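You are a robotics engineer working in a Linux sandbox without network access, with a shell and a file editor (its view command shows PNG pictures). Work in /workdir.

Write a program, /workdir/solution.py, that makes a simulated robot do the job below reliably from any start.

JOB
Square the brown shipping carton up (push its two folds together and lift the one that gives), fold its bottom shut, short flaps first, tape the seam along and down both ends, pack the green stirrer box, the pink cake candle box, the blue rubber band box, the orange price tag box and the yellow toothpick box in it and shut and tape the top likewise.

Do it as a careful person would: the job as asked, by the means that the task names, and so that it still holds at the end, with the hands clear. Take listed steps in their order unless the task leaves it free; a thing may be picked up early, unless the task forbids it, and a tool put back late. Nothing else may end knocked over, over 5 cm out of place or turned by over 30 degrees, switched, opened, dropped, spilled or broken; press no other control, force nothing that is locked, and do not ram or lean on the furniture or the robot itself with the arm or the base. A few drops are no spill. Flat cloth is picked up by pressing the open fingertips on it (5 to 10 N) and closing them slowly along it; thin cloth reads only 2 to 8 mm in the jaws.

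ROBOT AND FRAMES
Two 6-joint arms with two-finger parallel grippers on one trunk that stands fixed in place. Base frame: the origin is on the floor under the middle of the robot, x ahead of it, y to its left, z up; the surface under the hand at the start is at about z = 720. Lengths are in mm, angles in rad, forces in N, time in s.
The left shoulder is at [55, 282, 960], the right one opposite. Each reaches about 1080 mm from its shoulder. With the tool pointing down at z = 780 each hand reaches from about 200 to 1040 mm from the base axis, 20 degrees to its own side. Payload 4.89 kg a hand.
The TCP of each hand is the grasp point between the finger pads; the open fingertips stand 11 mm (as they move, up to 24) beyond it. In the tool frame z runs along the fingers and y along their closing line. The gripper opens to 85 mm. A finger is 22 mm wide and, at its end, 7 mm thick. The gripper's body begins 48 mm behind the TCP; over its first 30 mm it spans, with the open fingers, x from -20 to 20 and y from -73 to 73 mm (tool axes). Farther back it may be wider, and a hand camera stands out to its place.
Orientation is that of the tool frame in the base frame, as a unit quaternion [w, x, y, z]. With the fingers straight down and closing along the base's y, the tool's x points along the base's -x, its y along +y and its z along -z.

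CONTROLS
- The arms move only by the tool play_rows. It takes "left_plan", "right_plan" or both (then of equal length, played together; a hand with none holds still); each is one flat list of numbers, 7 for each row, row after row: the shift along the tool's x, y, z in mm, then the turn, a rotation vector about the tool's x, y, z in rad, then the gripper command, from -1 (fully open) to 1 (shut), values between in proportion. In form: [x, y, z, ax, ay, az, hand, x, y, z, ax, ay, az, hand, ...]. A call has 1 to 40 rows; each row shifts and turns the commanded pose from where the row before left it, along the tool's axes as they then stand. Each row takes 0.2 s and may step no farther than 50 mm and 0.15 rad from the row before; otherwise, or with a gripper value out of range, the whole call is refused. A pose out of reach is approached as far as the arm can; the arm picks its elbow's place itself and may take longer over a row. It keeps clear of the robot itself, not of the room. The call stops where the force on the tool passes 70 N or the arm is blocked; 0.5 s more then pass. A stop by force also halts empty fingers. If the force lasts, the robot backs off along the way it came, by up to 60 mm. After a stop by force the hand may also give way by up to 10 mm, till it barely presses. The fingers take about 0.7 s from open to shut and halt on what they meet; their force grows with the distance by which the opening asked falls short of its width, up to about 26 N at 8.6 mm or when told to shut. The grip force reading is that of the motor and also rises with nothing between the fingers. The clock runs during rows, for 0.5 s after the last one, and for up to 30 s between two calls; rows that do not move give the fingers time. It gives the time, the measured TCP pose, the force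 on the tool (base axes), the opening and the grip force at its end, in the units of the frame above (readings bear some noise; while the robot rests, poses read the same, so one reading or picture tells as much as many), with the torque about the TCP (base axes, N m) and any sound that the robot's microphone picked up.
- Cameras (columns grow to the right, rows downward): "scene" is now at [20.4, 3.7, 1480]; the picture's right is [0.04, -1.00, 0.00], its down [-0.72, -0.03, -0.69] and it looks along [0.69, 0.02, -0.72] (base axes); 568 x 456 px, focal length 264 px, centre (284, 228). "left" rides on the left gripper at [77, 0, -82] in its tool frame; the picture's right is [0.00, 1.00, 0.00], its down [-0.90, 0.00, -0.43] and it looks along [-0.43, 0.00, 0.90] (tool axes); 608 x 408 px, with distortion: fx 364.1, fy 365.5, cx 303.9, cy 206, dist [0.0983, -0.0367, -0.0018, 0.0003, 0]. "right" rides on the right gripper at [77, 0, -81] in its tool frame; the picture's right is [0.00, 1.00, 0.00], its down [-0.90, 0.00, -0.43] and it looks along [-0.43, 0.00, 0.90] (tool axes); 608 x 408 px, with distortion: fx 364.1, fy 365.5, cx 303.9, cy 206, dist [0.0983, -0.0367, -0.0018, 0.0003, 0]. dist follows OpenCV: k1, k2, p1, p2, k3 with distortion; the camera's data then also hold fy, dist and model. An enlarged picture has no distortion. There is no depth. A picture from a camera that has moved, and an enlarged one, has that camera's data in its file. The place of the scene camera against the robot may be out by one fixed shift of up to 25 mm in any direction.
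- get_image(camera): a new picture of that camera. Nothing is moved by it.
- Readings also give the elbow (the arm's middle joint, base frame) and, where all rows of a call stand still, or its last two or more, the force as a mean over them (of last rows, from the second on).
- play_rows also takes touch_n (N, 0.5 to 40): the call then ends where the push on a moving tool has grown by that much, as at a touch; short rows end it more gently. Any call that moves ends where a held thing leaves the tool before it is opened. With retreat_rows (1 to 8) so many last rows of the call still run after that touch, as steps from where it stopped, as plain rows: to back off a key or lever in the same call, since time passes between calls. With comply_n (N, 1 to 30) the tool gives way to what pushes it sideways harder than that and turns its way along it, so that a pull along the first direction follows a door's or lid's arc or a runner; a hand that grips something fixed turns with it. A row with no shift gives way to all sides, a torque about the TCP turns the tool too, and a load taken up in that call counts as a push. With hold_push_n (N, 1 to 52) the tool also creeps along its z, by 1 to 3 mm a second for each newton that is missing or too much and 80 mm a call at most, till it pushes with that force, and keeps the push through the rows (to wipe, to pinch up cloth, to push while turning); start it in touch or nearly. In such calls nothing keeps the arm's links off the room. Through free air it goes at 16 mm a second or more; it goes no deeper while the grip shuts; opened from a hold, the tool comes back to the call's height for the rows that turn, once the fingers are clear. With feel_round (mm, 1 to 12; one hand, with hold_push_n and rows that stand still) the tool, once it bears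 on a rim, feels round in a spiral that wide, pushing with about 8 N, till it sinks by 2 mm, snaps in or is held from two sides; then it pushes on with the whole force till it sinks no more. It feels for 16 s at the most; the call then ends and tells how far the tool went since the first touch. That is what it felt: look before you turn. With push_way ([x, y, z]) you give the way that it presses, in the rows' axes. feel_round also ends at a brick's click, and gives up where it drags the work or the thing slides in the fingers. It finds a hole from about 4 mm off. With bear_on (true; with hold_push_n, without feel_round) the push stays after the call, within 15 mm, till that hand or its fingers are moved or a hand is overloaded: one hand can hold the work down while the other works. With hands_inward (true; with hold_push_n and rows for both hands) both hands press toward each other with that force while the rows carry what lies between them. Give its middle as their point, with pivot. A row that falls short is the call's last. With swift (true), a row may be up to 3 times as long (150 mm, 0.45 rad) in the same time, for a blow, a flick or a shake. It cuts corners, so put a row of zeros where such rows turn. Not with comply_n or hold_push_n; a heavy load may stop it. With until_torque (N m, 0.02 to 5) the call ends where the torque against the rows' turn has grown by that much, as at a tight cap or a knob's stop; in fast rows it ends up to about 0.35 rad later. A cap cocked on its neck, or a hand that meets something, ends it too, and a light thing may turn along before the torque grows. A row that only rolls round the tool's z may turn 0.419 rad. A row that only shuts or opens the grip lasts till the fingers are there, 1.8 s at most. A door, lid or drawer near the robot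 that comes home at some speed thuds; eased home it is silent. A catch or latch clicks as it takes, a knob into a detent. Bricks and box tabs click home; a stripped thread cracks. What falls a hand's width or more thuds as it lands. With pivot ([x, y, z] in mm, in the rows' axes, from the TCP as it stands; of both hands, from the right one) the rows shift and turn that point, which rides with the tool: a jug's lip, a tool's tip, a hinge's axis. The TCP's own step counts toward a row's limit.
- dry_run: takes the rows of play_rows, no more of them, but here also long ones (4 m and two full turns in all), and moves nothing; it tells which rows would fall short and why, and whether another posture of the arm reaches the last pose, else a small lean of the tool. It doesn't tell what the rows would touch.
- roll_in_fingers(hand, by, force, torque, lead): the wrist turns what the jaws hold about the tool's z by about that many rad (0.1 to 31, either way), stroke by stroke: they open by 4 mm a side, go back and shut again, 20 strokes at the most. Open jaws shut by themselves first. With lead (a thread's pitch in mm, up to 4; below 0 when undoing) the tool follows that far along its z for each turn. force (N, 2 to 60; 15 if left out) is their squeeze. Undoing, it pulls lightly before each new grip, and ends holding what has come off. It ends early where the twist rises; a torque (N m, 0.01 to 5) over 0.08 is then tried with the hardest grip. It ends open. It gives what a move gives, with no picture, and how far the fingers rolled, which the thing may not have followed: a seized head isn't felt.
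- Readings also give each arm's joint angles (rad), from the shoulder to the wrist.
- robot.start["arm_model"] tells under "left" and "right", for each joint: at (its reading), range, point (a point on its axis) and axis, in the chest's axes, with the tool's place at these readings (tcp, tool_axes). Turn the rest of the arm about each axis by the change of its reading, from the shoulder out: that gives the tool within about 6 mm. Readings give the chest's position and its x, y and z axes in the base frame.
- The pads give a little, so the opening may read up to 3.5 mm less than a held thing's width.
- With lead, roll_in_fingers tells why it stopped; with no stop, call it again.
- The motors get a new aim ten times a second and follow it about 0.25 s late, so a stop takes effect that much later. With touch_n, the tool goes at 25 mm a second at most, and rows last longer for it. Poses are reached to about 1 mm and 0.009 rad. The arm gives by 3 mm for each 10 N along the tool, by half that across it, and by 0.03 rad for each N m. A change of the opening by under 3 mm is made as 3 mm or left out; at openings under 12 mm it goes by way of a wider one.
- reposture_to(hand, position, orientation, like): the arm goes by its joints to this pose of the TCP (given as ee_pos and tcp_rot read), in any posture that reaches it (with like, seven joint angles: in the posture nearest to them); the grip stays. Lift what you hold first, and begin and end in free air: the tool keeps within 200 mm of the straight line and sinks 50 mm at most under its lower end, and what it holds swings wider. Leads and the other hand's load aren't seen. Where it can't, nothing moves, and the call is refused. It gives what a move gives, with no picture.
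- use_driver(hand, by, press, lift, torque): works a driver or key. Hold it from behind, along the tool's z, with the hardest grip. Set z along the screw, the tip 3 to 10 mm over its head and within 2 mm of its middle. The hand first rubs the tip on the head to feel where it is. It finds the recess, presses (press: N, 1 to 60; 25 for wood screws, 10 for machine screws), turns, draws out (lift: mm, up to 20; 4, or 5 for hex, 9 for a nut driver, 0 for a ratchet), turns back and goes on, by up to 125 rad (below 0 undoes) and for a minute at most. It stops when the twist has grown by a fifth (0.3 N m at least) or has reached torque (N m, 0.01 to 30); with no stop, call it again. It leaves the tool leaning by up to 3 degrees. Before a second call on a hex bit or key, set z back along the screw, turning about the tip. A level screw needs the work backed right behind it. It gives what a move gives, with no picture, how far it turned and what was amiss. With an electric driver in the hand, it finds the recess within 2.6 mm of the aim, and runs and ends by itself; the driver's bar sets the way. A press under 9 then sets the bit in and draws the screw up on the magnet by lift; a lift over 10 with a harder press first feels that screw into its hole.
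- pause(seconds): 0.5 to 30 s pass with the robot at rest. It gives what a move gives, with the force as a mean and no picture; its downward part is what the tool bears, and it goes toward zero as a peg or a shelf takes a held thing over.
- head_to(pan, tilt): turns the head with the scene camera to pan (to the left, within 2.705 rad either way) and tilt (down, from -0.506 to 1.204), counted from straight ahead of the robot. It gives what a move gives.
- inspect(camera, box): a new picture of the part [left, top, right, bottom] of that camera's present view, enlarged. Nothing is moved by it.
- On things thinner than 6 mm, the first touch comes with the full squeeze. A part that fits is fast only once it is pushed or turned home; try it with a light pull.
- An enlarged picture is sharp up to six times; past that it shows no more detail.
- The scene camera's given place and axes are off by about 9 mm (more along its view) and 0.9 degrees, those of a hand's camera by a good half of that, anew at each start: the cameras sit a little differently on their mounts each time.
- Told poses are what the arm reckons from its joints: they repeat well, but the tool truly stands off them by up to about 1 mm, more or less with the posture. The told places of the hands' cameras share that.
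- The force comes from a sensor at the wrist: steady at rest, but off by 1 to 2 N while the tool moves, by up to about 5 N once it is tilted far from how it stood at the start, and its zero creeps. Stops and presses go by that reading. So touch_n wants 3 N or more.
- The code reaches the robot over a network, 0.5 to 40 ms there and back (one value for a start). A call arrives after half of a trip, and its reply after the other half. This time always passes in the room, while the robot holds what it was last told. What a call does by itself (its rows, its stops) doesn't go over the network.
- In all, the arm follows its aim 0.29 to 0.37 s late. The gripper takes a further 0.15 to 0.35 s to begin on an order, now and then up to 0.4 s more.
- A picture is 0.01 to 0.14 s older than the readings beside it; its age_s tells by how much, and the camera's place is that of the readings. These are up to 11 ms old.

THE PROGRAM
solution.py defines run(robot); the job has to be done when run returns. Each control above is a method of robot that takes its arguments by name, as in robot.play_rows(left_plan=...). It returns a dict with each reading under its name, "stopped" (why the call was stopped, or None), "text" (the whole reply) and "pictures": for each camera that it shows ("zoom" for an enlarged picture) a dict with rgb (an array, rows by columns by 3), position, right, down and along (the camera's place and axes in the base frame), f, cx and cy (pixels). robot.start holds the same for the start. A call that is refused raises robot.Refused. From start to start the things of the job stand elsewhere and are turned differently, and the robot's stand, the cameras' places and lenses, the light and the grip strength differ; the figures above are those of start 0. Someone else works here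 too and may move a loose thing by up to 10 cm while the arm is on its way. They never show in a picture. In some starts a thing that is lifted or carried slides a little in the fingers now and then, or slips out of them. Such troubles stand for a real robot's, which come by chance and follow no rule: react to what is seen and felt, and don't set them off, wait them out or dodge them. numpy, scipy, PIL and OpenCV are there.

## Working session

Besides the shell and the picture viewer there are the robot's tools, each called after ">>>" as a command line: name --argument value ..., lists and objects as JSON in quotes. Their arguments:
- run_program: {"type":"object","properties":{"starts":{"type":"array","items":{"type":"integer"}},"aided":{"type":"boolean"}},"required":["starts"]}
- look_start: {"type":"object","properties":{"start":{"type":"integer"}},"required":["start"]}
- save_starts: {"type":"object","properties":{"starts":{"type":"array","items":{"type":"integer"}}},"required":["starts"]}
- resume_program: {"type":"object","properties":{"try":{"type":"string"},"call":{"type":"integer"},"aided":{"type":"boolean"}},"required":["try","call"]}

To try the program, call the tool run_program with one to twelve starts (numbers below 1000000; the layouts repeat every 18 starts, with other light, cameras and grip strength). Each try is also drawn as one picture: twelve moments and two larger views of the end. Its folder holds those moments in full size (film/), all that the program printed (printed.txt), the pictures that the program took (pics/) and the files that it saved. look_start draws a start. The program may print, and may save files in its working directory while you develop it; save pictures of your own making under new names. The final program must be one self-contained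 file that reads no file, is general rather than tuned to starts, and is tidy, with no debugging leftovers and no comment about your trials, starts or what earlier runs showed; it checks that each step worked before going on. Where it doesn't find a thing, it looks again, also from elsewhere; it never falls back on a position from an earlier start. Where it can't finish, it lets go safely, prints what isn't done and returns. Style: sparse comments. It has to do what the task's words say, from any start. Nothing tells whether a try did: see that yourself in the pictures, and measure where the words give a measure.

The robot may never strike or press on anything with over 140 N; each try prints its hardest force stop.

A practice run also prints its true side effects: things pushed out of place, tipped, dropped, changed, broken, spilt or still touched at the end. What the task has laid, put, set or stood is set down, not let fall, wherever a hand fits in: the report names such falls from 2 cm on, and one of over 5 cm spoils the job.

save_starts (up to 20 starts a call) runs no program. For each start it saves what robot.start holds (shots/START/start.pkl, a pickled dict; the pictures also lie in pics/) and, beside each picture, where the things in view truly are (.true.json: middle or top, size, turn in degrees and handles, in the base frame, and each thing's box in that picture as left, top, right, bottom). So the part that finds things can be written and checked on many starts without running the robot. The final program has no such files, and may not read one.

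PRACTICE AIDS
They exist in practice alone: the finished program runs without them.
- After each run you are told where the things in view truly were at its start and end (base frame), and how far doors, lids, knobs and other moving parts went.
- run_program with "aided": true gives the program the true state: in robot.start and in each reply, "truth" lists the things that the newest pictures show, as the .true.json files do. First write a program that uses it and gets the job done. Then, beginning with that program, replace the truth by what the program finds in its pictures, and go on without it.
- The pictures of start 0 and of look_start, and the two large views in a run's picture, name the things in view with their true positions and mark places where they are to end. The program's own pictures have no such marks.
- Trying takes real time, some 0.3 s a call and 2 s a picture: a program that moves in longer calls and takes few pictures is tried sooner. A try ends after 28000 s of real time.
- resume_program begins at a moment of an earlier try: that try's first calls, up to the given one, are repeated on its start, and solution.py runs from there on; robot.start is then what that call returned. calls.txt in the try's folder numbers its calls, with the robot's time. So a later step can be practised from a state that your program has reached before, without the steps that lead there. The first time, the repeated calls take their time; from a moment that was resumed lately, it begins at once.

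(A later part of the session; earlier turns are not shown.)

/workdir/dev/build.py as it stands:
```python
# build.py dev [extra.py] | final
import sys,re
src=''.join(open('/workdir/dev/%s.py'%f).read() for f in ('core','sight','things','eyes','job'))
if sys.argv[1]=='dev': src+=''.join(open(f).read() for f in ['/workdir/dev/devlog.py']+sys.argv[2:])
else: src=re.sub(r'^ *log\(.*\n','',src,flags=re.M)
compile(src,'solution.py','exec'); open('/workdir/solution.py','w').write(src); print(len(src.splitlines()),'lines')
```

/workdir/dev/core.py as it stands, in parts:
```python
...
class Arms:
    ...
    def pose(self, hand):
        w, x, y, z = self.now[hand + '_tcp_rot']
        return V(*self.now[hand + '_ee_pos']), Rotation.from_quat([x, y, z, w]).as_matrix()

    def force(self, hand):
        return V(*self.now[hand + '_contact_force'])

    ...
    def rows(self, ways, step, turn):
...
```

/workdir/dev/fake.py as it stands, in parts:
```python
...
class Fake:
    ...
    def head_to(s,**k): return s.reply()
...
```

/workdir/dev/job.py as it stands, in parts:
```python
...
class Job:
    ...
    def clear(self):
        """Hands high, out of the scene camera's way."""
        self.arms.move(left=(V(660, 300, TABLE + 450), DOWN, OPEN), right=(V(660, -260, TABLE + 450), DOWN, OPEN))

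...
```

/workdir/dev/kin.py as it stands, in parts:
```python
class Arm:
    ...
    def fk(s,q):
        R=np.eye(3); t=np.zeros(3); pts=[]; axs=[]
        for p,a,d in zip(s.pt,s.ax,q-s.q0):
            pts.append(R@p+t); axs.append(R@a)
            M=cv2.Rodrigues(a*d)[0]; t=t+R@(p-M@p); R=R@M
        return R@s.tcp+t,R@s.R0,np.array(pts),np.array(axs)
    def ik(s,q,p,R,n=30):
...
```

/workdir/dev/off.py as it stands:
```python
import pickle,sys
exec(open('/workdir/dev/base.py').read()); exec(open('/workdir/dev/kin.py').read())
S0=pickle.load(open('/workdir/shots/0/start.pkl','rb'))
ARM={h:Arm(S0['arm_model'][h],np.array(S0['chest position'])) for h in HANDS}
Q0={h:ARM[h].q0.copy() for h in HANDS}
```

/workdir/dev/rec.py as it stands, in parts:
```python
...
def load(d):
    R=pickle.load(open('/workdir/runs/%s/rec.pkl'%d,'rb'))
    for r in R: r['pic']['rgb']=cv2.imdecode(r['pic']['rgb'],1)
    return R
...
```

```bash
cd /workdir; ls shots | tr '\n' ' '; python3 - <<'E'
import pickle,glob,numpy as np
np.set_printoptions(precision=2,suppress=True,linewidth=200)
for f in sorted(glob.glob('/workdir/shots/*/start.pkl'),key=lambda f:int(f.split('/')[-2])):
    s=pickle.load(open(f,'rb')); n=int(f.split('/')[-2])
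    print(n,n%18,np.round(s['left_ee_pos']),np.round(s['right_ee_pos']),np.array(s['left_joint angles']),np.array(s['right_joint angles']),np.round(s['right_elbow']))
E
```

```text
0 1 10 11 12 13 14 15 16 17 2 3 4 4027 5 6 7 8 9 0 0 [ 672.  265. 1022.] [ 678. -234. 1048.] [0.04 0.33 0.   1.5  1.83 1.57 0.03] [0.08 0.35 0.   1.4  1.75 1.57 0.08] [ 205. -401. 1359.]
1 1 [544. 135. 986.] [ 681. -417.  972.] [0.29 0.2  0.   1.76 1.96 1.57 0.29] [-0.21  0.34  0.    1.61  1.95  1.57 -0.21] [ 202. -443. 1360.]
2 2 [597. 245. 977.] [ 739. -326.  958.] [0.07 0.21 0.   1.77 1.98 1.57 0.07] [-0.06  0.5   0.    1.42  1.92  1.57 -0.06] [ 264. -425. 1333.]
3 3 [ 693.  292. 1011.] [ 595. -307.  999.] [-0.01  0.37  0.    1.46  1.84  1.57 -0.01] [-0.04  0.15  0.    1.78  1.93  1.57 -0.04] [ 124. -415. 1380.]
4 4 [ 549.  116. 1056.] [ 630. -414. 1062.] [0.32 0.18 0.   1.6  1.78 1.57 0.32] [-0.23  0.16  0.    1.6   1.76  1.57 -0.23] [ 129. -429. 1379.]
5 5 [694. 235. 992.] [ 595. -251.  995.] [0.08 0.42 0.   1.45 1.87 1.57 0.08] [0.07 0.19 0.   1.75 1.94 1.57 0.07] [ 138. -408. 1378.]
6 6 [614. 292. 954.] [ 580. -294. 1056.] [-0.01  0.24  0.    1.79  2.04  1.57 -0.01] [-0.02  0.08  0.    1.71  1.79  1.57 -0.02] [  95. -414. 1384.]
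7 7 [ 531.  262. 1041.] [ 597. -203. 1027.] [0.05 0.   0.   1.83 1.83 1.57 0.05] [0.15 0.2  0.   1.64 1.85 1.57 0.15] [ 144. -400. 1376.]
8 8 [402. 598. 964.] [ 622. -360. 1018.] [-0.84 -0.22  0.    2.23  2.02  1.57 -0.84] [-0.13  0.18  0.    1.7   1.88  1.57 -0.13] [ 135. -423. 1378.]
9 9 [572. 186. 967.] [ 555. -238. 1026.] [0.19 0.22 0.   1.79 2.01 1.57 0.19] [0.09 0.09 0.   1.78 1.87 1.57 0.09] [  95. -410. 1383.]
10 10 [656. 225. 986.] [ 615. -309. 1023.] [0.1  0.34 0.   1.57 1.91 1.57 0.1 ] [-0.04  0.18  0.    1.69  1.86  1.57 -0.04] [ 134. -416. 1378.]
11 11 [717. 284. 980.] [ 563. -251.  975.] [0.   0.45 0.   1.44 1.89 1.57 0.  ] [0.07 0.14 0.   1.87 2.   1.57 0.07] [ 117. -409. 1381.]
12 12 [ 511.  232. 1038.] [ 635. -230. 1030.] [ 0.12 -0.02  0.    1.86  1.84  1.57  0.12] [0.1  0.26 0.   1.56 1.82 1.57 0.1 ] [ 170. -402. 1370.]
13 13 [681. 354. 982.] [ 661. -240. 1025.] [-0.11  0.34  0.    1.59  1.93  1.57 -0.11] [0.08 0.32 0.   1.5  1.82 1.57 0.07] [ 192. -403. 1364.]
14 14 [ 570.  228. 1002.] [ 586. -252.  990.] [0.11 0.14 0.   1.78 1.93 1.57 0.11] [0.07 0.17 0.   1.78 1.95 1.57 0.07] [ 131. -408. 1379.]
15 15 [551. 100. 960.] [ 638. -385. 1013.] [0.35 0.28 0.   1.74 2.01 1.57 0.35] [-0.17  0.21  0.    1.67  1.88  1.57 -0.17] [ 150. -429. 1375.]
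16 16 [ 580.  149. 1002.] [ 657. -259.  964.] [0.25 0.24 0.   1.67 1.91 1.57 0.25] [0.04 0.34 0.   1.63 1.98 1.57 0.04] [ 203. -406. 1360.]
17 17 [586. 275. 970.] [ 589. -240. 1049.] [0.02 0.17 0.   1.84 2.01 1.57 0.02] [0.09 0.14 0.   1.66 1.8  1.57 0.09] [ 119. -408. 1381.]
4027 13 [ 659.  339. 1060.] [ 294. -523.  964.] [-0.09  0.24  0.    1.51  1.76  1.57 -0.09] [-0.97 -0.67  0.    2.47  1.79  1.57 -0.96] [ -85. -198. 1292.]
```

```bash
cd /workdir; cat > /tmp/e.py <<'E'
exec(open('/workdir/dev/off.py').read())
np.set_printoptions(precision=2,suppress=True,linewidth=200)
s=pickle.load(open('/workdir/shots/4027/start.pkl','rb'))
print(s['text'][:1500] if 'text' in s else s.keys())
A=Arm(s['arm_model']['right'],np.array(s['chest position'])); q=np.array(s['right_joint angles'])[[0,1,3,4,5,6]]
p0=np.array(s['right_ee_pos']); p1=np.array([660,-260,1170.]); D=np.diag([-1.,1,-1])
for t in np.linspace(0,1,13):
    q,e=A.ik(q,p0+(p1-p0)*t,D,100); pts=A.fk(q)[2]; print('%.2f'%t,q,pts[2].round(),pts[3].round(),pts[4].round())
E
python3 /tmp/e.py; grep -n "def table" -B2 -A14 dev/eyes.py; grep -n "def __init__" -A16 dev/eyes.py | head -60
```

```text
t: 0.0
left_ee_pos: [659.0, 339.0, 1059.5]
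left_tcp_rot: [0.002, -0.001, 1.0, 0.0]
left_contact_force: [0.0, 0.0, 0.0]
left_moment: [0.0, 0.0, 0.0]
left_finger_gap: 85.2
left_finger_force: 0.0
left_joint angles: [-0.089, 0.244, 0.0, 1.508, 1.758, 1.571, -0.087]
left_elbow: [163.0, 422.0, 1371.9]
right_ee_pos: [294.0, -522.6, 964.3]
right_tcp_rot: [0.001, 0.0, 1.0, 0.0]
right_contact_force: [0.0, 0.0, 0.0]
right_moment: [0.0, 0.0, 0.0]
right_finger_gap: 85.2
right_finger_force: 0.2
right_joint angles: [-0.967, -0.674, 0.0, 2.466, 1.792, 1.571, -0.965]
right_elbow: [-85.1, -198.1, 1291.9]
chest position: [0.3, -0.1, 959.9]
chest axes: [[1.0, 0.0, 0.0], [0.0, 1.0, 0.0], [0.0, 0.0, 1.0]]
head pan, tilt: [-0.113, 0.777]
0.00 [-0.97 -0.67  2.47  1.79  1.57 -0.97] [ -85. -198. 1292.] [ 133. -513. 1206.] [ 237. -440. 1206.]
0.08 [-0.8  -0.6   2.4   1.79  1.57 -0.8 ] [-102. -242. 1310.] [ 164. -517. 1223.] [ 255. -429. 1223.]
0.17 [-0.66 -0.53  2.32  1.79  1.57 -0.66] [-104. -284. 1328.] [ 198. -518. 1241.] [ 276. -418. 1241.]
0.25 [-0.53 -0.45  2.24  1.79  1.57 -0.53] [ -94. -320. 1343.] [ 235. -515. 1258.] [ 299. -406. 1258.]
0.33 [-0.43 -0.37  2.15  1.78  1.57 -0.43] [ -77. -350. 1356.] [ 272. -509. 1275.] [ 325. -394. 1275.]
0.42 [-0.34 -0.29  2.06  1.76  1.57 -0.34] [ -53. -373. 1367.] [ 310. -500. 1292.] [ 352. -380. 1292.]
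0.50 [-0.26 -0.22  1.95  1.74  1.57 -0.26] [ -26. -390. 1375.] [ 348. -489. 1309.] [ 380. -366. 1309.]
0.58 [-0.19 -0.14  1.85  1.71  1.57 -0.19] [   4. -402. 1381.] [ 385. -475. 1326.] [ 409. -351. 1326.]
0.67 [-0.13 -0.06  1.73  1.67  1.57 -0.13] [  36. -410. 1384.] [ 422. -460. 1343.] [ 439. -335. 1343.]
0.75 [-0.08  0.02  1.61  1.63  1.57 -0.08] [  69. -414. 1385.] [ 459. -444. 1361.] [ 469. -318. 1361.]
0.83 [-0.03  0.1   1.48  1.58  1.57 -0.03] [ 103. -415. 1383.] [ 495. -427. 1378.] [ 499. -300. 1378.]
0.92 [0.01 0.19 1.34 1.53 1.57 0.01] [ 139. -413. 1377.] [ 531. -410. 1395.] [ 530. -283. 1395.]
1.00 [0.04 0.28 1.18 1.46 1.57 0.04] [ 177. -408. 1369.] [ 566. -391. 1412.] [ 560. -264. 1412.]
79-        return self.view('scene', self.robot.inspect(camera='scene', box=[int(v) for v in box]))
80-
81:    def table(self):
82-        return self.scene([block(V(800, -130, TABLE), np.eye(3), (520, 1040, 0))], 10)
83-
84-    def boards(self, view):
85-        """Rough places of the goods boards, one on either side of the flat carton."""
86-        above, size = Map(view, BOARD_TOP - 3), (2 * OPEN_END, 350)
87-        flat = above.rectangle(above.cover('wood'), size, 45)
88-        cover = above.cover('wood', *GOODS) * (above.beyond(flat, size) > 3)
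89-        beside = lambda hand: abs(above.places[..., 1] - flat[1] - SIDE[hand] * 280) < 120
90-        return {h: above.rectangle(np.float32(cover * beside(h)), BOARDS[h], 24) for h in HANDS}
91-
92-    def calibrate(self, sightings, rough):
93-        """Corrects the three cameras so that all (hand, view) pairs agree on that hand's board; returns the boards."""
94-        def shapes(x):
95-            for i, fix in enumerate(self.fix.values()):
19:    def __init__(self, view, z):
20-        self.view = view
21-        xs, ys = np.arange(420, 1200, self.CELL), np.arange(-760, 560, self.CELL)
22-        self.places = np.dstack(np.meshgrid(xs, ys, [z], indexing='ij'))
23-
24-    def cover(self, *colours):
25-        return self.view.sample(np.float32(np.max([self.view.mask(c) for c in colours], 0)), self.view.project(self.places))
26-
27-    def beyond(self, x, size, places=None):
28-        offsets = (self.places[..., :2] if places is None else places) - x[:2]
29-        return np.max(abs(offsets @ Rz(x[2])[:2, :2]) - V(*size) / 2, -1)
30-
31-    def rectangle(self, cover, size, turn):
32-        """The x, y and yaw of the rectangle that suits the cover best."""
33-        n = int(np.hypot(*size) / 2 / self.CELL) + 6
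34-        offsets, best = np.moveaxis(np.mgrid[-n:n + 1, -n:n + 1], 0, -1) * self.CELL, (-1, None)
35-        for yaw in range(-turn, turn + 1, 3):
--
48:    def __init__(self, robot, arms):
49-        self.robot, self.arms = robot, arms
50-        self.fix = {camera: np.zeros(6) for camera in ('scene',) + HANDS}
51-        self.gain, self.seen_boards = {}, None
52-        robot.head_to(pan=0., tilt=0.8)
53-        arms.rest()
54-        self.whole = self.view('scene', robot.get_image(camera='scene'))
55-
56-    def view(self, camera, reply):
57-        """A camera's first picture sets its white balance, by the grey of the table."""
58-        picture, = reply['pictures'].values()
59-        if camera not in self.gain:
60-            raw = View(picture, self.fix[camera])
61-            pixels = raw.project(grid(range(660, 1000, 8), range(-560, 340, 8), [TABLE]))
62-            colours = raw.sample(raw.rgb, pixels[raw.inside(pixels)][None])[0]
63-            grey = (colours.min(1) > 0.7 * colours.max(1)) & (colours.max(1) < 0.55)
64-            self.gain[camera] = TABLE_GREY / np.median(colours[grey], 0) if grey.sum() > 100 else 1.
```

View /workdir/runs/058_start4027/pics/000_right.png

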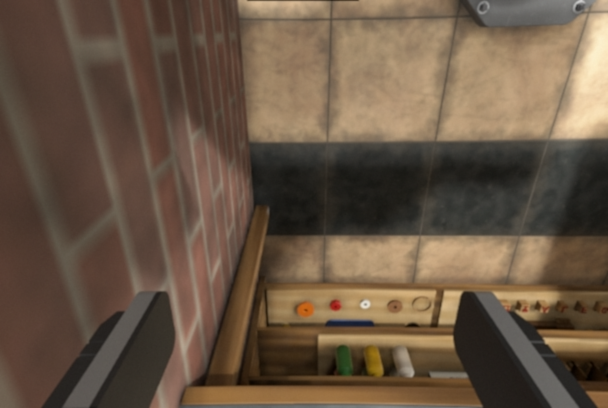

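>>> save_starts --starts '[5017,5035,5053,5071,5089,5107,5125,5143,5161,5179,5197,5215,5233,5251,5269,5287,5305,5323,5341,5359]'

```text
shots/5017: start.pkl, pics/000_scene.true.json, pics/000_right.true.json, pics/000_left.true.json
shots/5035: start.pkl, pics/000_scene.true.json, pics/000_right.true.json, pics/000_left.true.json
shots/5053: start.pkl, pics/000_scene.true.json, pics/000_right.true.json, pics/000_left.true.json
shots/5071: start.pkl, pics/000_scene.true.json, pics/000_right.true.json, pics/000_left.true.json
shots/5089: start.pkl, pics/000_scene.true.json, pics/000_right.true.json, pics/000_left.true.json
shots/5107: start.pkl, pics/000_scene.true.json, pics/000_right.true.json, pics/000_left.true.json
shots/5125: start.pkl, pics/000_scene.true.json, pics/000_right.true.json, pics/000_left.true.json
shots/5143: start.pkl, pics/000_scene.true.json, pics/000_right.true.json, pics/000_left.true.json
shots/5161: start.pkl, pics/000_scene.true.json, pics/000_right.true.json, pics/000_left.true.json
shots/5179: start.pkl, pics/000_scene.true.json, pics/000_right.true.json, pics/000_left.true.json
shots/5197: start.pkl, pics/000_scene.true.json, pics/000_right.true.json, pics/000_left.true.json
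shots/5215: start.pkl, pics/000_scene.true.json, pics/000_right.true.json, pics/000_left.true.json
shots/5233: start.pkl, pics/000_scene.true.json, pics/000_right.true.json, pics/000_left.true.json
shots/5251: start.pkl, pics/000_scene.true.json, pics/000_right.true.json, pics/000_left.true.json
shots/5269: start.pkl, pics/000_scene.true.json, pics/000_right.true.json, pics/000_left.true.json
shots/5287: start.pkl, pics/000_scene.true.json, pics/000_right.true.json, pics/000_left.true.json
shots/5305: start.pkl, pics/000_scene.true.json, pics/000_right.true.json, pics/000_left.true.json
shots/5323: start.pkl, pics/000_scene.true.json, pics/000_right.true.json, pics/000_left.true.json
shots/5341: start.pkl, pics/000_scene.true.json, pics/000_right.true.json, pics/000_left.true.json
shots/5359: start.pkl, pics/000_scene.true.json, pics/000_right.true.json, pics/000_left.true.json
```

>>> save_starts --starts '[5400,5401,5402,5403,5404,5405,5406,5407,5408,5409,5410,5411,5412,5413,5414,5415,5416,5417,5418,5419]'

```text
shots/5400: start.pkl, pics/000_scene.true.json, pics/000_right.true.json, pics/000_left.true.json
shots/5401: start.pkl, pics/000_scene.true.json, pics/000_right.true.json, pics/000_left.true.json
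shots/5402: start.pkl, pics/000_scene.true.json, pics/000_right.true.json, pics/000_left.true.json
shots/5403: start.pkl, pics/000_scene.true.json, pics/000_right.true.json, pics/000_left.true.json
shots/5404: start.pkl, pics/000_scene.true.json, pics/000_right.true.json, pics/000_left.true.json
shots/5405: start.pkl, pics/000_scene.true.json, pics/000_right.true.json, pics/000_left.true.json
shots/5406: start.pkl, pics/000_scene.true.json, pics/000_right.true.json, pics/000_left.true.json
shots/5407: start.pkl, pics/000_scene.true.json, pics/000_right.true.json, pics/000_left.true.json
shots/5408: start.pkl, pics/000_scene.true.json, pics/000_right.true.json, pics/000_left.true.json
shots/5409: start.pkl, pics/000_scene.true.json, pics/000_right.true.json, pics/000_left.true.json
shots/5410: start.pkl, pics/000_scene.true.json, pics/000_right.true.json, pics/000_left.true.json
shots/5411: start.pkl, pics/000_scene.true.json, pics/000_right.true.json, pics/000_left.true.json
shots/5412: start.pkl, pics/000_scene.true.json, pics/000_right.true.json, pics/000_left.true.json
shots/5413: start.pkl, pics/000_scene.true.json, pics/000_right.true.json, pics/000_left.true.json
shots/5414: start.pkl, pics/000_scene.true.json, pics/000_right.true.json, pics/000_left.true.json
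shots/5415: start.pkl, pics/000_scene.true.json, pics/000_right.true.json, pics/000_left.true.json
shots/5416: start.pkl, pics/000_scene.true.json, pics/000_right.true.json, pics/000_left.true.json
shots/5417: start.pkl, pics/000_scene.true.json, pics/000_right.true.json, pics/000_left.true.json
shots/5418: start.pkl, pics/000_scene.true.json, pics/000_right.true.json, pics/000_left.true.json
shots/5419: start.pkl, pics/000_scene.true.json, pics/000_right.true.json, pics/000_left.true.json
```

```bash
cd /workdir; cat > dev/starts.py <<'E'
# odd start postures among saved starts and the starts of earlier runs
import pickle,glob,json,sys,numpy as np
np.set_printoptions(precision=2,suppress=True,linewidth=200)
n_all=0; rows=[]
for f in sorted(glob.glob('/workdir/shots/*/start.pkl'),key=lambda f:int(f.split('/')[-2])):
    n=int(f.split('/')[-2])
    if n<int(sys.argv[1]): continue
    s=pickle.load(open(f,'rb')); n_all+=1
    l,r=np.array(s['left_joint angles']),np.array(s['right_joint angles'])
    rows.append(np.r_[s['left_ee_pos'],s['right_ee_pos']])
    if abs(l[0])>0.5 or abs(r[0])>0.42 or r[1]<0.0 or l[1]<-0.15 or len(sys.argv)>2:
        print(n,n%18,np.round(s['left_ee_pos']),np.round(s['right_ee_pos']),l[[0,1,3]],r[[0,1,3]],np.round(s['right_elbow']))
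print(n_all,np.percentile(rows,[5,50,95],0).round())
E
python3 dev/starts.py 5000 all | head -21; python3 dev/starts.py 5400; cat runs/047_start2106/pics/000_right.json | head -c 600
```

```text
5017 13 [613. 312. 995.] [ 502. -249. 1053.] [-0.05  0.19  1.74] [ 0.08 -0.07  1.87] [  32. -415. 1384.]
5035 13 [706. 339. 976.] [ 575. -247. 1004.] [-0.08  0.41  1.51] [0.07 0.14 1.78] [ 118. -409. 1381.]
5053 13 [ 549.  241. 1031.] [ 630. -282. 1016.] [0.09 0.06 1.8 ] [0.01 0.23 1.64] [ 156. -412. 1374.]
5071 13 [ 510.  231. 1026.] [ 732. -319.  977.] [ 0.12 -0.01  1.88] [-0.05  0.47  1.41] [ 253. -423. 1339.]
5089 13 [608. 341. 980.] [ 654. -309.  970.] [-0.1   0.18  1.8 ] [-0.04  0.31  1.66] [ 189. -418. 1365.]
5107 13 [ 383.  622. 1029.] [ 556. -215.  987.] [-0.92 -0.29  2.11] [0.14 0.14 1.83] [ 117. -405. 1381.]
5125 13 [ 537.  280. 1028.] [ 731. -291.  973.] [0.01 0.01 1.86] [-0.01  0.48  1.4 ] [ 258. -414. 1336.]
5143 13 [ 578.  276. 1009.] [ 536. -163.  988.] [0.02 0.12 1.79] [0.24 0.15 1.82] [ 119. -398. 1380.]
5161 13 [ 547.  282. 1011.] [ 692. -357.  972.] [0.01 0.04 1.87] [-0.11  0.38  1.57] [ 215. -430. 1356.]
5179 13 [ 526.  195. 1060.] [ 518. -215. 1010.] [0.19 0.04 1.75] [0.15 0.04 1.88] [  73. -411. 1385.]
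5197 13 [ 533.  292. 1058.] [ 604. -248. 1029.] [-0.01 -0.03  1.82] [0.07 0.18 1.66] [ 137. -408. 1378.]
5215 13 [ 664.  251. 1036.] [ 542. -256.  986.] [0.06 0.31 1.48] [0.06 0.07 1.9 ] [  91. -411. 1384.]
5233 13 [ 562.  242. 1021.] [ 638. -319. 1030.] [0.09 0.1  1.78] [-0.06  0.22  1.61] [ 153. -418. 1375.]
5251 13 [687. 240. 957.] [ 654. -330. 1023.] [0.07 0.43 1.53] [-0.07  0.26  1.59] [ 168. -421. 1371.]
5269 13 [ 606.  259. 1026.] [ 675. -315. 1001.] [0.05 0.18 1.67] [-0.05  0.33  1.56] [ 196. -419. 1363.]
5287 13 [ 554.  268. 1003.] [ 578. -295.  997.] [0.04 0.08 1.86] [-0.02  0.12  1.82] [ 111. -414. 1382.]
5305 13 [ 523.  287. 1045.] [ 682. -266. 1023.] [-0.   -0.04  1.86] [0.03 0.35 1.46] [ 205. -408. 1359.]
5323 13 [ 605.  310. 1028.] [ 660. -286. 1031.] [-0.04  0.15  1.71] [0.   0.28 1.53] [ 180. -413. 1368.]
5341 13 [ 518.  215. 1031.] [ 413. -606. 1045.] [0.15 0.02 1.84] [-0.83 -0.26  2.04] [  -7. -337. 1371.]
5359 13 [ 381.  623. 1049.] [ 653. -197. 1037.] [-0.93 -0.31  2.07] [0.15 0.33 1.46] [ 194. -393. 1362.]
5400 0 [559. 208. 965.] [ 519. -210. 1052.] [0.15 0.17 1.85] [0.16 0.01 1.79] [  65. -412. 1385.]
5419 1 [625. 235. 954.] [ 369. -637. 1001.] [0.09 0.3  1.72] [-0.97 -0.28  2.18] [  -1. -318. 1368.]
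20 [[ 517.  183.  954.  512. -420.  958.]
 [ 587.  231.  998.  621. -247. 1023.]
 [ 710.  310. 1057.  692. -182. 1056.]]
{"position": [619.6, -313.5, 1128.0], "right": [-0.0011, 1.0, -0.0012], "down": [0.903, 0.0015, 0.4296], "along": [0.4296, -0.0005, -0.903], "f": 364.1, "cx": 303.9, "cy": 206.0, "fy": 365.5, "dist": [0.0983, -0.0367, -0.0018, 0.0003, 0], "model": "radial", "age_s": 0.041}
```

```bash
cd /workdir; python3 - <<'E'
import glob,json,numpy as np
seen=set()
for d in sorted(glob.glob('/workdir/runs/*_start*')):
    n=int(d.split('start')[1])
    try: r=json.load(open(d+'/pics/000_right.json'))['position']; l=json.load(open(d+'/pics/000_left.json'))['position']
    except Exception: continue
    if n in seen: continue
    seen.add(n)
    if r[1]<-470 or l[1]>470 or r[0]<400 or l[0]<400: print(d.split('/')[-1],n%18,np.round(np.array(l)+[77,0,-82]),np.round(np.array(r)+[77,0,-82]))
print(len(seen))
E
cat dev/probe.py
cat > dev/x10.py <<'E'
# dev only: the first move alone, with readings
def MAIN(robot):
    job=Job(robot); a=job.arms
    def show(tag):
        n=a.now; print(tag,'t%.1f'%n['t'],n['stopped'],'L',a.pose('left')[0],'R',a.pose('right')[0],np.array(n['right_joint angles']).round(2).tolist(),n['right_elbow'],a.force('right'))
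    show('start')
    try: job.clear()
    except Trouble as t: print(t); print(a.now['text'][:600])
    show('clear')
    for pan,tilt in ((-1.6,0.3),(-2.3,0.3)):
        robot.head_to(pan=pan,tilt=tilt); robot.get_image(camera='scene')
    try: job.clear()
    except Trouble as t: print(t)
    show('again')
E
python3 dev/build.py dev dev/x10.py
```

```text
029_start283 13 [380. 622. 971.] [ 536. -160. 1023.]
036_start1196 8 [ 598.  231. 1040.] [ 378. -630.  957.]
037_start1308 12 [383. 616. 992.] [ 715. -359.  984.]
044_start1809 9 [392. 616. 986.] [ 531. -175. 1052.]
047_start2201 5 [381. 623. 993.] [ 605. -212.  952.]
048_start91237 13 [ 384.  621. 1009.] [ 668. -249. 1020.]
058_start4027 13 [ 658.  339. 1059.] [ 293. -521.  963.]
136
import numpy as np
def run(robot):
    r=robot.start
    print(r['text'][:1500])
1581 lines
```

>>> run_program --starts '[4027,5341,5419]'

```text
start 4027: the program ran to its end; ended at 12 s after 9 calls; force stops 0; side effects: none; picture: runs/062_start4027/film.png
truly, at the start (base frame, mm): brown shipping carton middle [792.0, 17.0, 722.0], turned -99.0 degrees; green stirrer box middle [725.0, 222.0, 747.0], turned -92.0 degrees; brown shipping carton inside top [748.0, 24.0, 793.0], turned -99.0 degrees; pink cake candle box middle [810.0, 222.0, 745.0], turned -86.0 degrees; blue rubber band box middle [840.0, -330.0, 749.0], turned -95.0 degrees; orange price tag box middle [897.0, 265.0, 746.0], turned -80.0 degrees; yellow toothpick box middle [750.0, -327.0, 747.0], turned -89.0 degrees; long goods board middle [850.0, 222.0, 730.0], turned -90.0 degrees; brown shipping carton left bottom flap middle [716.0, 65.0, 728.0], turned to 0.0 degrees (shut 90.0, open 0.0)
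truly, at the end (base frame, mm): brown shipping carton middle [792.0, 17.0, 722.0], turned -99.0 degrees; green stirrer box middle [725.0, 222.0, 747.0], turned -92.0 degrees; brown shipping carton inside top [748.0, 24.0, 793.0], turned -99.0 degrees; pink cake candle box middle [810.0, 222.0, 745.0], turned -86.0 degrees; blue rubber band box middle [840.0, -330.0, 749.0], turned -95.0 degrees; orange price tag box middle [897.0, 265.0, 746.0], turned -80.0 degrees; yellow toothpick box middle [750.0, -327.0, 747.0], turned -89.0 degrees
truly, parts that move: brown shipping carton left bottom flap turns from 90 (shut) to 0 (open) degrees: 0 at the start, 0 to 0 on the way, 0 at the end
start t2.1 None L [ 659.   339.  1059.5] R [ 294.  -522.5  964.3] [-0.97, -0.67, 0.0, 2.47, 1.79, 1.57, -0.96] [-85.1, -198.1, 1291.9] [-0.1  0.  -0.1]
clear t6.2 None L [ 659.5  299.5 1169.8] R [ 660.2 -260.7 1170.2] [0.04, 0.28, 0.0, 1.18, 1.46, 1.57, 0.04] [176.0, -408.2, 1369.1] [ 0.6 -0.7  0.2]
again t11.6 None L [ 659.5  299.5 1169.8] R [ 660.  -259.4 1169.1] [0.04, 0.28, 0.0, 1.18, 1.46, 1.57, 0.04] [176.0, -408.2, 1369.1] [ 0.5 -0.9 -0.2]

start 5341: the program ran to its end; ended at 8 s after 9 calls; force stops 0; side effects: none; picture: runs/062_start5341/film.png
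truly, at the start (base frame, mm): brown shipping carton middle [792.0, 17.0, 722.0], turned -99.0 degrees; green stirrer box middle [725.0, 222.0, 747.0], turned -92.0 degrees; brown shipping carton inside top [748.0, 24.0, 793.0], turned -99.0 degrees; pink cake candle box middle [810.0, 222.0, 745.0], turned -86.0 degrees; blue rubber band box middle [840.0, -330.0, 749.0], turned -95.0 degrees; orange price tag box middle [897.0, 265.0, 746.0], turned -80.0 degrees; yellow toothpick box middle [750.0, -327.0, 747.0], turned -89.0 degrees; brown shipping carton left bottom flap middle [716.0, 65.0, 728.0], turned to 0.0 degrees (shut 90.0, open 0.0); brown shipping carton front bottom flap middle [706.0, 31.0, 722.0], turned to 0.0 degrees (shut 90.0, open 0.0); brown shipping carton left wall middle [797.0, 52.0, 728.0], turned to 2.0 degrees (shut 90.0, open 0.0)
truly, at the end (base frame, mm): brown shipping carton middle [792.0, 17.0, 722.0], turned -99.0 degrees; green stirrer box middle [725.0, 222.0, 747.0], turned -92.0 degrees; pink cake candle box middle [810.0, 222.0, 745.0], turned -86.0 degrees; blue rubber band box middle [840.0, -330.0, 749.0], turned -95.0 degrees; orange price tag box middle [897.0, 265.0, 746.0], turned -80.0 degrees; yellow toothpick box middle [750.0, -327.0, 747.0], turned -89.0 degrees; brown shipping carton left bottom flap middle [716.0, 65.0, 728.0], turned to 0.0 degrees (shut 90.0, open 0.0); brown shipping carton front bottom flap middle [706.0, 31.0, 722.0], turned to 0.0 degrees (shut 90.0, open 0.0)
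truly, parts that move: brown shipping carton left bottom flap turns from 90 (shut) to 0 (open) degrees: 0 at the start, 0 to 0 on the way, 0 at the end; brown shipping carton front bottom flap turns from 90 (shut) to 0 (open) degrees: 0 at the start, 0 to 0 on the way, 0 at the end; brown shipping carton left wall turns from 90 (shut) to 0 (open) degrees: 2 at the start, 2 to 2 on the way, 2 at the end
start t2.1 None L [ 517.5  215.1 1030.8] R [ 413.3 -605.8 1045.1] [-0.83, -0.26, 0.0, 2.04, 1.79, 1.57, -0.83] [-7.1, -337.0, 1370.9] [ 0.2 -0.2  0.1]
stopped in row 4 (right hand): the arm was blocked (forearm on something outside); the commanded pose is now the measured one
t: 3.6
left_ee_pos: [548.3, 233.3, 1061.1]
left_tcp_rot: [0.0, -0.001, 1.0, 0.0]
left_contact_force: [-0.1, -0.2, 0.3]
left_moment: [0.05, 0.02, 0.01]
left_finger_gap: 85.1
left_finger_force: 0.1
left_joint angles: [0.106, 0.051, 0.0, 1.73, 1.78, 1.571, 0.108]
left_elbow: [80.8, 411.0, 1383.9]
right_ee_pos: [464.9, -532.2, 1070.8]
right_tcp_rot: [-0.002, 0.0, 1.0, -0.004]
right_contact_force: [0.5, 0.2, 0.1]
right_moment: [-0.02, 0.05, 0.0]
right_finger_gap: 85.1
right_finger_force: 0.0
right_joint angles: [-0.59, -0.209, 0.0, 1.943, 1.735, 1.58, -0.59]
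right_elbow: [-10.1, -365.1, 1376.0]
lef
clear t3.6 stopped in row 4 (right hand): the arm was blocked (forearm on something outside); the commanded pose is now the measured one L [ 548.3  233.3 1061.1] R [ 464.9 -532.2 1070.8] [-0.59, -0.21, 0.0, 1.94, 1.74, 1.58, -0.59] [-10.1, -365.1, 1376.0] [0.5 0.2 0.1]
stopped in row 2 (right hand): the arm was blocked (forearm on something outside); the commanded pose is now the measured one
again t8.1 stopped in row 2 (right hand): the arm was blocked (forearm on something outside); the commanded pose is now the measured one L [ 549.2  234.2 1062.1] R [ 466.2 -528.6 1070.9] [-0.58, -0.21, 0.0, 1.94, 1.73, 1.58, -0.58] [-9.9, -366.1, 1376.0] [ 0.1 -0.4  0.3]

start 5419: the program ran to its end; ended at 12 s after 9 calls; force stops 0; side effects: none; picture: runs/062_start5419/film.png
truly, at the start (base frame, mm): brown shipping carton middle [808.0, -48.0, 722.0], turned -91.0 degrees; green stirrer box middle [722.0, 189.0, 747.0], turned -95.0 degrees; brown shipping carton inside top [764.0, -47.0, 793.0], turned -91.0 degrees; pink cake candle box middle [807.0, 184.0, 745.0], turned -89.0 degrees; blue rubber band box middle [836.0, -373.0, 749.0], turned -100.0 degrees; orange price tag box middle [950.0, 115.0, 746.0], turned 2.0 degrees; yellow toothpick box middle [747.0, -362.0, 747.0], turned -94.0 degrees; long goods board middle [846.0, 181.0, 730.0], turned -93.0 degrees; brown shipping carton left bottom flap middle [727.0, -11.0, 728.0], turned to 0.0 degrees (shut 90.0, open 0.0); brown shipping carton front bottom flap middle [722.0, -47.0, 722.0], turned to 0.0 degrees (shut 90.0, open 0.0); brown shipping carton left wall middle [809.0, -13.0, 728.0], turned to 2.0 degrees (shut 90.0, open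 0.0); rubber ball middle [971.0, 174.0, 754.0], turned -93.0 degrees; brown shipping carton left top flap middle [892.0, -15.0, 728.0], turned to 0.0 degrees (shut 90.0, open 0.0)
truly, at the end (base frame, mm): brown shipping carton middle [808.0, -48.0, 722.0], turned -91.0 degrees; green stirrer box middle [722.0, 189.0, 747.0], turned -95.0 degrees; brown shipping carton inside top [764.0, -47.0, 793.0], turned -91.0 degrees; pink cake candle box middle [807.0, 184.0, 745.0], turned -89.0 degrees; blue rubber band box middle [836.0, -373.0, 749.0], turned -100.0 degrees; orange price tag box middle [950.0, 115.0, 746.0], turned 2.0 degrees; yellow toothpick box middle [747.0, -362.0, 747.0], turned -94.0 degrees; brown shipping carton back bottom flap middle [719.0, -186.0, 731.0], turned to 0.0 degrees (shut 90.0, open 0.0)
truly, parts that move: brown shipping carton left bottom flap turns from 90 (shut) to 0 (open) degrees: 0 at the start, 0 to 0 on the way, 0 at the end; brown shipping carton front bottom flap turns from 90 (shut) to 0 (open) degrees: 0 at the start, 0 to 0 on the way, 0 at the end; brown shipping carton left wall turns from 90 (shut) to 0 (open) degrees: 2 at the start, 2 to 2 on the way, 2 at the end; brown shipping carton left top flap turns from 90 (shut) to 0 (open) degrees: 0 at the start, 0 to 0 on the way, 0 at the end; brown shipping carton back bottom flap turns from 90 (shut) to 0 (open) degrees: 0 at the start, 0 to 0 on the way, 0 at the end
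start t2.2 None L [624.9 234.6 953.6] R [ 369.  -636.6 1001.4] [-0.97, -0.28, 0.0, 2.18, 1.89, 1.57, -0.97] [-1.0, -318.2, 1367.9] [0.2 0.1 0.2]
clear t6.3 None L [ 659.8  300.2 1169.4] R [ 659.3 -260.8 1170.3] [0.04, 0.28, 0.0, 1.18, 1.46, 1.57, 0.04] [176.1, -408.0, 1369.0] [ 0.  -0.2 -0.1]
again t11.8 None L [ 659.7  300.2 1169.4] R [ 660.1 -260.  1169.2] [0.04, 0.28, 0.0, 1.18, 1.46, 1.57, 0.04] [176.9, -408.1, 1368.1] [ 0.2 -0.3 -0.4]
```

```bash
cd /workdir; cp dev/old/final_c.py solution.py; ls runs/062_start5341/pics runs/062_start4027/pics; python3 - <<'E'
import cv2,glob,numpy as np
ims=[]
for s in (5341,4027):
    f=sorted(glob.glob('/workdir/runs/062_start%d/pics/*_scene.png'%s))[-2:]
    ims.append(np.hstack([cv2.imread(x) for x in f]))
cv2.imwrite('/tmp/m.png',np.vstack(ims))
E
```

```text
runs/062_start4027/pics:
000_left.json
000_left.png
000_right.json
000_right.png
000_scene.json
000_scene.png
003_scene.json
003_scene.png
007_scene.json
007_scene.png
009_scene.json
009_scene.png

runs/062_start5341/pics:
000_left.json
000_left.png
000_right.json
000_right.png
000_scene.json
000_scene.png
003_scene.json
003_scene.png
006_scene.json
006_scene.png
008_scene.json
008_scene.png
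```

View /tmp/m.png

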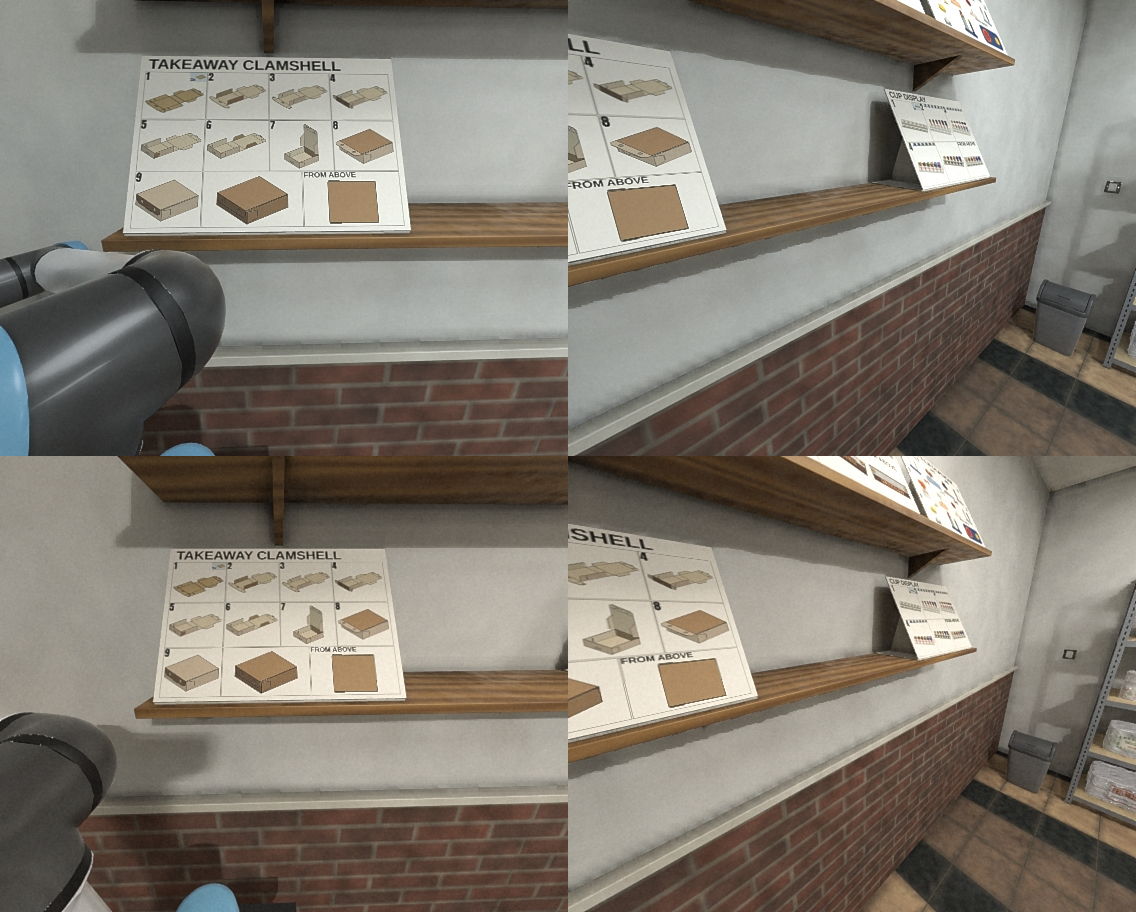

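```bash
cd /workdir; cat > /tmp/sh.py <<'E'
import json,numpy as np
np.set_printoptions(precision=1,suppress=True)
def cam(f):
    j=json.load(open(f)); 
    def ray(u,v): return np.array(j['position']),np.array(j['along'])+np.array(j['right'])*(u-j['cx'])/j['f']+np.array(j['down'])*(v-j['cy'])/j['f']
    return ray
def hit(r,k,val): o,d=r; return o+d*(val-o[k])/d[k]
A=cam('/workdir/runs/062_start5341/pics/006_scene.json'); B=cam('/workdir/runs/062_start5341/pics/008_scene.json')
for p in ((456,312),(289,454)): print('floor',hit(B(*p),2,0))
for yw in (-720,-740,-760,-780):
    back=hit(A(500,203),1,yw); z=back[2]; front=hit(A(500,233),2,z); low=hit(A(500,246),1,front[1]); corner=hit(A(103,238),2,z)
    print(yw,'top z %.0f front y %.0f low z %.0f'%(z,front[1],low[2]),corner)
E
python3 /tmp/sh.py; head -8 runs/036_start1196/calls.txt; cat runs/062_start4027/calls.txt runs/062_start5419/calls.txt; cat dev/fake.py | head -70
```

```text
floor [-2908.3  -718.2     0. ]
floor [-879.  -848.2    0. ]
-720 top z 1411 front y -514 low z 1390 [ 154.1 -507.5 1411.1]
-740 top z 1407 front y -527 low z 1385 [ 162.3 -520.3 1406.7]
-760 top z 1402 front y -540 low z 1380 [ 170.6 -533.1 1402.3]
-780 top z 1398 front y -553 low z 1375 [ 178.8 -546.  1397.9]
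1 1.1 s head_to
2 2.1 s pause
3 2.1 s get_image
4 5.4 s play_rows
5 5.4 s inspect
6 5.9 s inspect
7 6.0 s inspect
8 8.1 s play_rows
1 1.1 s head_to
2 2.1 s pause
3 2.2 s get_image
4 6.2 s play_rows
5 8.3 s head_to
6 8.3 s get_image
7 9.9 s head_to
8 9.9 s get_image
9 11.6 s play_rows
1 1.2 s head_to
2 2.2 s pause
3 2.2 s get_image
4 6.3 s play_rows
5 8.4 s head_to
6 8.4 s get_image
7 10.0 s head_to
8 10.0 s get_image
9 11.8 s play_rows
# offline stand-in robot: kinematics only, reports joint margins along the program's path
import pickle,json,glob,sys
exec(open('/workdir/dev/base.py').read()); exec(open('/workdir/dev/kin.py').read())
import os; CLOSE=float(os.environ.get('CLOSE',85)); DEBUG=os.environ.get('DBG')
def body(A,q):
    p,R,pt,ax=A.fk(q); z=R[:,2]; w2=p-242*z; n=(pt[4]-pt[3]); n/=np.linalg.norm(n); e1=pt[2]+131*n; a5=(w2-pt[4])/np.linalg.norm(w2-pt[4])
    S=[(pt[1],e1,60),(e1+15*n,pt[2],60),(pt[2],pt[3],45),(pt[3],pt[4],42),(pt[4]-15*a5,w2,42),(w2-15*z,p-100*z,42)]
    return np.vstack([np.c_[np.linspace(a,b,14),np.full(14,r),np.full(14,i)] for i,(a,b,r) in enumerate(S)])
def clearance(arm,q):
    L,R=(body(arm[h],q[h]) for h in HANDS)
    d=np.linalg.norm(L[:,None,:3]-R[None,:,:3],axis=2)-L[:,None,3]-R[None,:,3]; i,j=np.unravel_index(d.argmin(),d.shape)
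    return d.min(),'%d%d'%(L[i,4],R[j,4])
class Fake:
    class Refused(Exception): pass
    def __init__(s,n):
        s.start=S=pickle.load(open('/workdir/shots/%d/start.pkl'%n,'rb')); s.t=0
        s.arm={h:Arm(S['arm_model'][h],np.array(S['chest position'])) for h in HANDS}
        s.q={h:s.arm[h].q0.copy() for h in HANDS}
        s.p={h:(np.array(S[h+'_ee_pos']),q2R(S[h+'_tcp_rot'])) for h in HANDS}; s.g={h:85 for h in HANDS}
        s.bad={}
    def reply(s,stopped=None):
        r={'t':s.t,'stopped':stopped,'text':''}
        for h in HANDS:
            x,y,z,w=Rot.from_matrix(s.p[h][1]).as_quat(); q=s.q[h]
            r.update({h+'_ee_pos':list(s.p[h][0]),h+'_tcp_rot':[w,x,y,z],h+'_contact_force':[0,0,0],h+'_moment':[0,0,0],h+'_finger_gap':s.g[h],h+'_joint angles':[q[0],q[1],0,*q[2:]]})
        return r
    def head_to(s,**k): return s.reply()
    def pause(s,seconds): s.t+=seconds; return s.reply()
    def flag(s,kind,h,val):
        f=sys._getframe(2); names=[]
        while f:
            if f.f_code.co_filename=='job' and f.f_code.co_name not in('play','move','go','both','settle','grip','<module>'): names.append('%s:%d'%(f.f_code.co_name,f.f_lineno))
            f=f.f_back
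        k=(kind,h,names[0] if names else '?'); s.bad[k]=min(s.bad.get(k,1e9),val)
    def play_rows(s,touch_n=None,**plans):
        n=len(next(iter(plans.values())))//7
        if touch_n: n=max(1,int(n*0.55))
        for i in range(n):
            pts={}
            for k,rows in plans.items():
                h=k[:-5]; r=np.array(rows[7*i:7*i+7]); p,R=s.p[h]
                assert np.linalg.norm(r[:3])<=50 and np.linalg.norm(r[3:6])<=0.15 and abs(r[6])<=1,r
                s.p[h]=(p+R@r[:3],R@Rot.from_rotvec(r[3:6]).as_matrix()); s.g[h]=(1-r[6])*42.5
                A=s.arm[h]; q,e=A.ik(s.q[h],*s.p[h]); st=np.abs(q-s.q[h]).max(); s.q[h]=q
                m=np.minimum(q-A.lim[:,0],A.lim[:,1]-q)
                if e>1: s.flag('reach',h,-e)
                elif q[2]<0.35: s.flag('stretch',h,q[2])
                m[2]=A.lim[2,1]-q[2]
                if m.min()<0.15: s.flag('limit q%d'%(m.argmin()+1),h,m.min())
                if st>0.45: s.flag('fast',h,-st)
                if abs(q[4])<0.25: s.flag('wrist',h,abs(q[4]))
            W={}
            for h in HANDS:
                p,R,pt,ax=s.arm[h].fk(s.q[h]); w2=p-242*R[:,2]
                if h=='right':
                    m=max(np.hypot(max(0,pt[2][0]-(s.edge-497)),max(0,1378-pt[2][2]))-60,pt[2][1]-s.wall-250)
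                    if m<10: s.flag('shelf',h,m); s.el=(pt[2].astype(int),p.astype(int)); DEBUG and print(s.el,int(m))
                W[h]=np.array([p-110*R[:,2],p-170*R[:,2],w2,pt[4],(pt[4]+w2)/2,pt[3]])
                if W[h][2:,2].min()<795 and W[h][2+W[h][2:,2].argmin(),0]>s.edge-50: s.flag('low',h,W[h][2:,2].min())
            d=np.linalg.norm(W['left'][:,None]-W['right'][None],axis=2).min()
            d,which=clearance(s.arm,s.q)
            if d<CLOSE: s.flag('close'+which,'both',d)
            y=W['right'][5]
            if y[1]-s.wall<(125 if 930<y[2]<1090 else 75): s.flag('wall','right',y[1]-s.wall)
        s.t+=0.2*n+0.5
        return s.reply('stopped in row %d: changed by as much as was asked'%n if touch_n else None)
```

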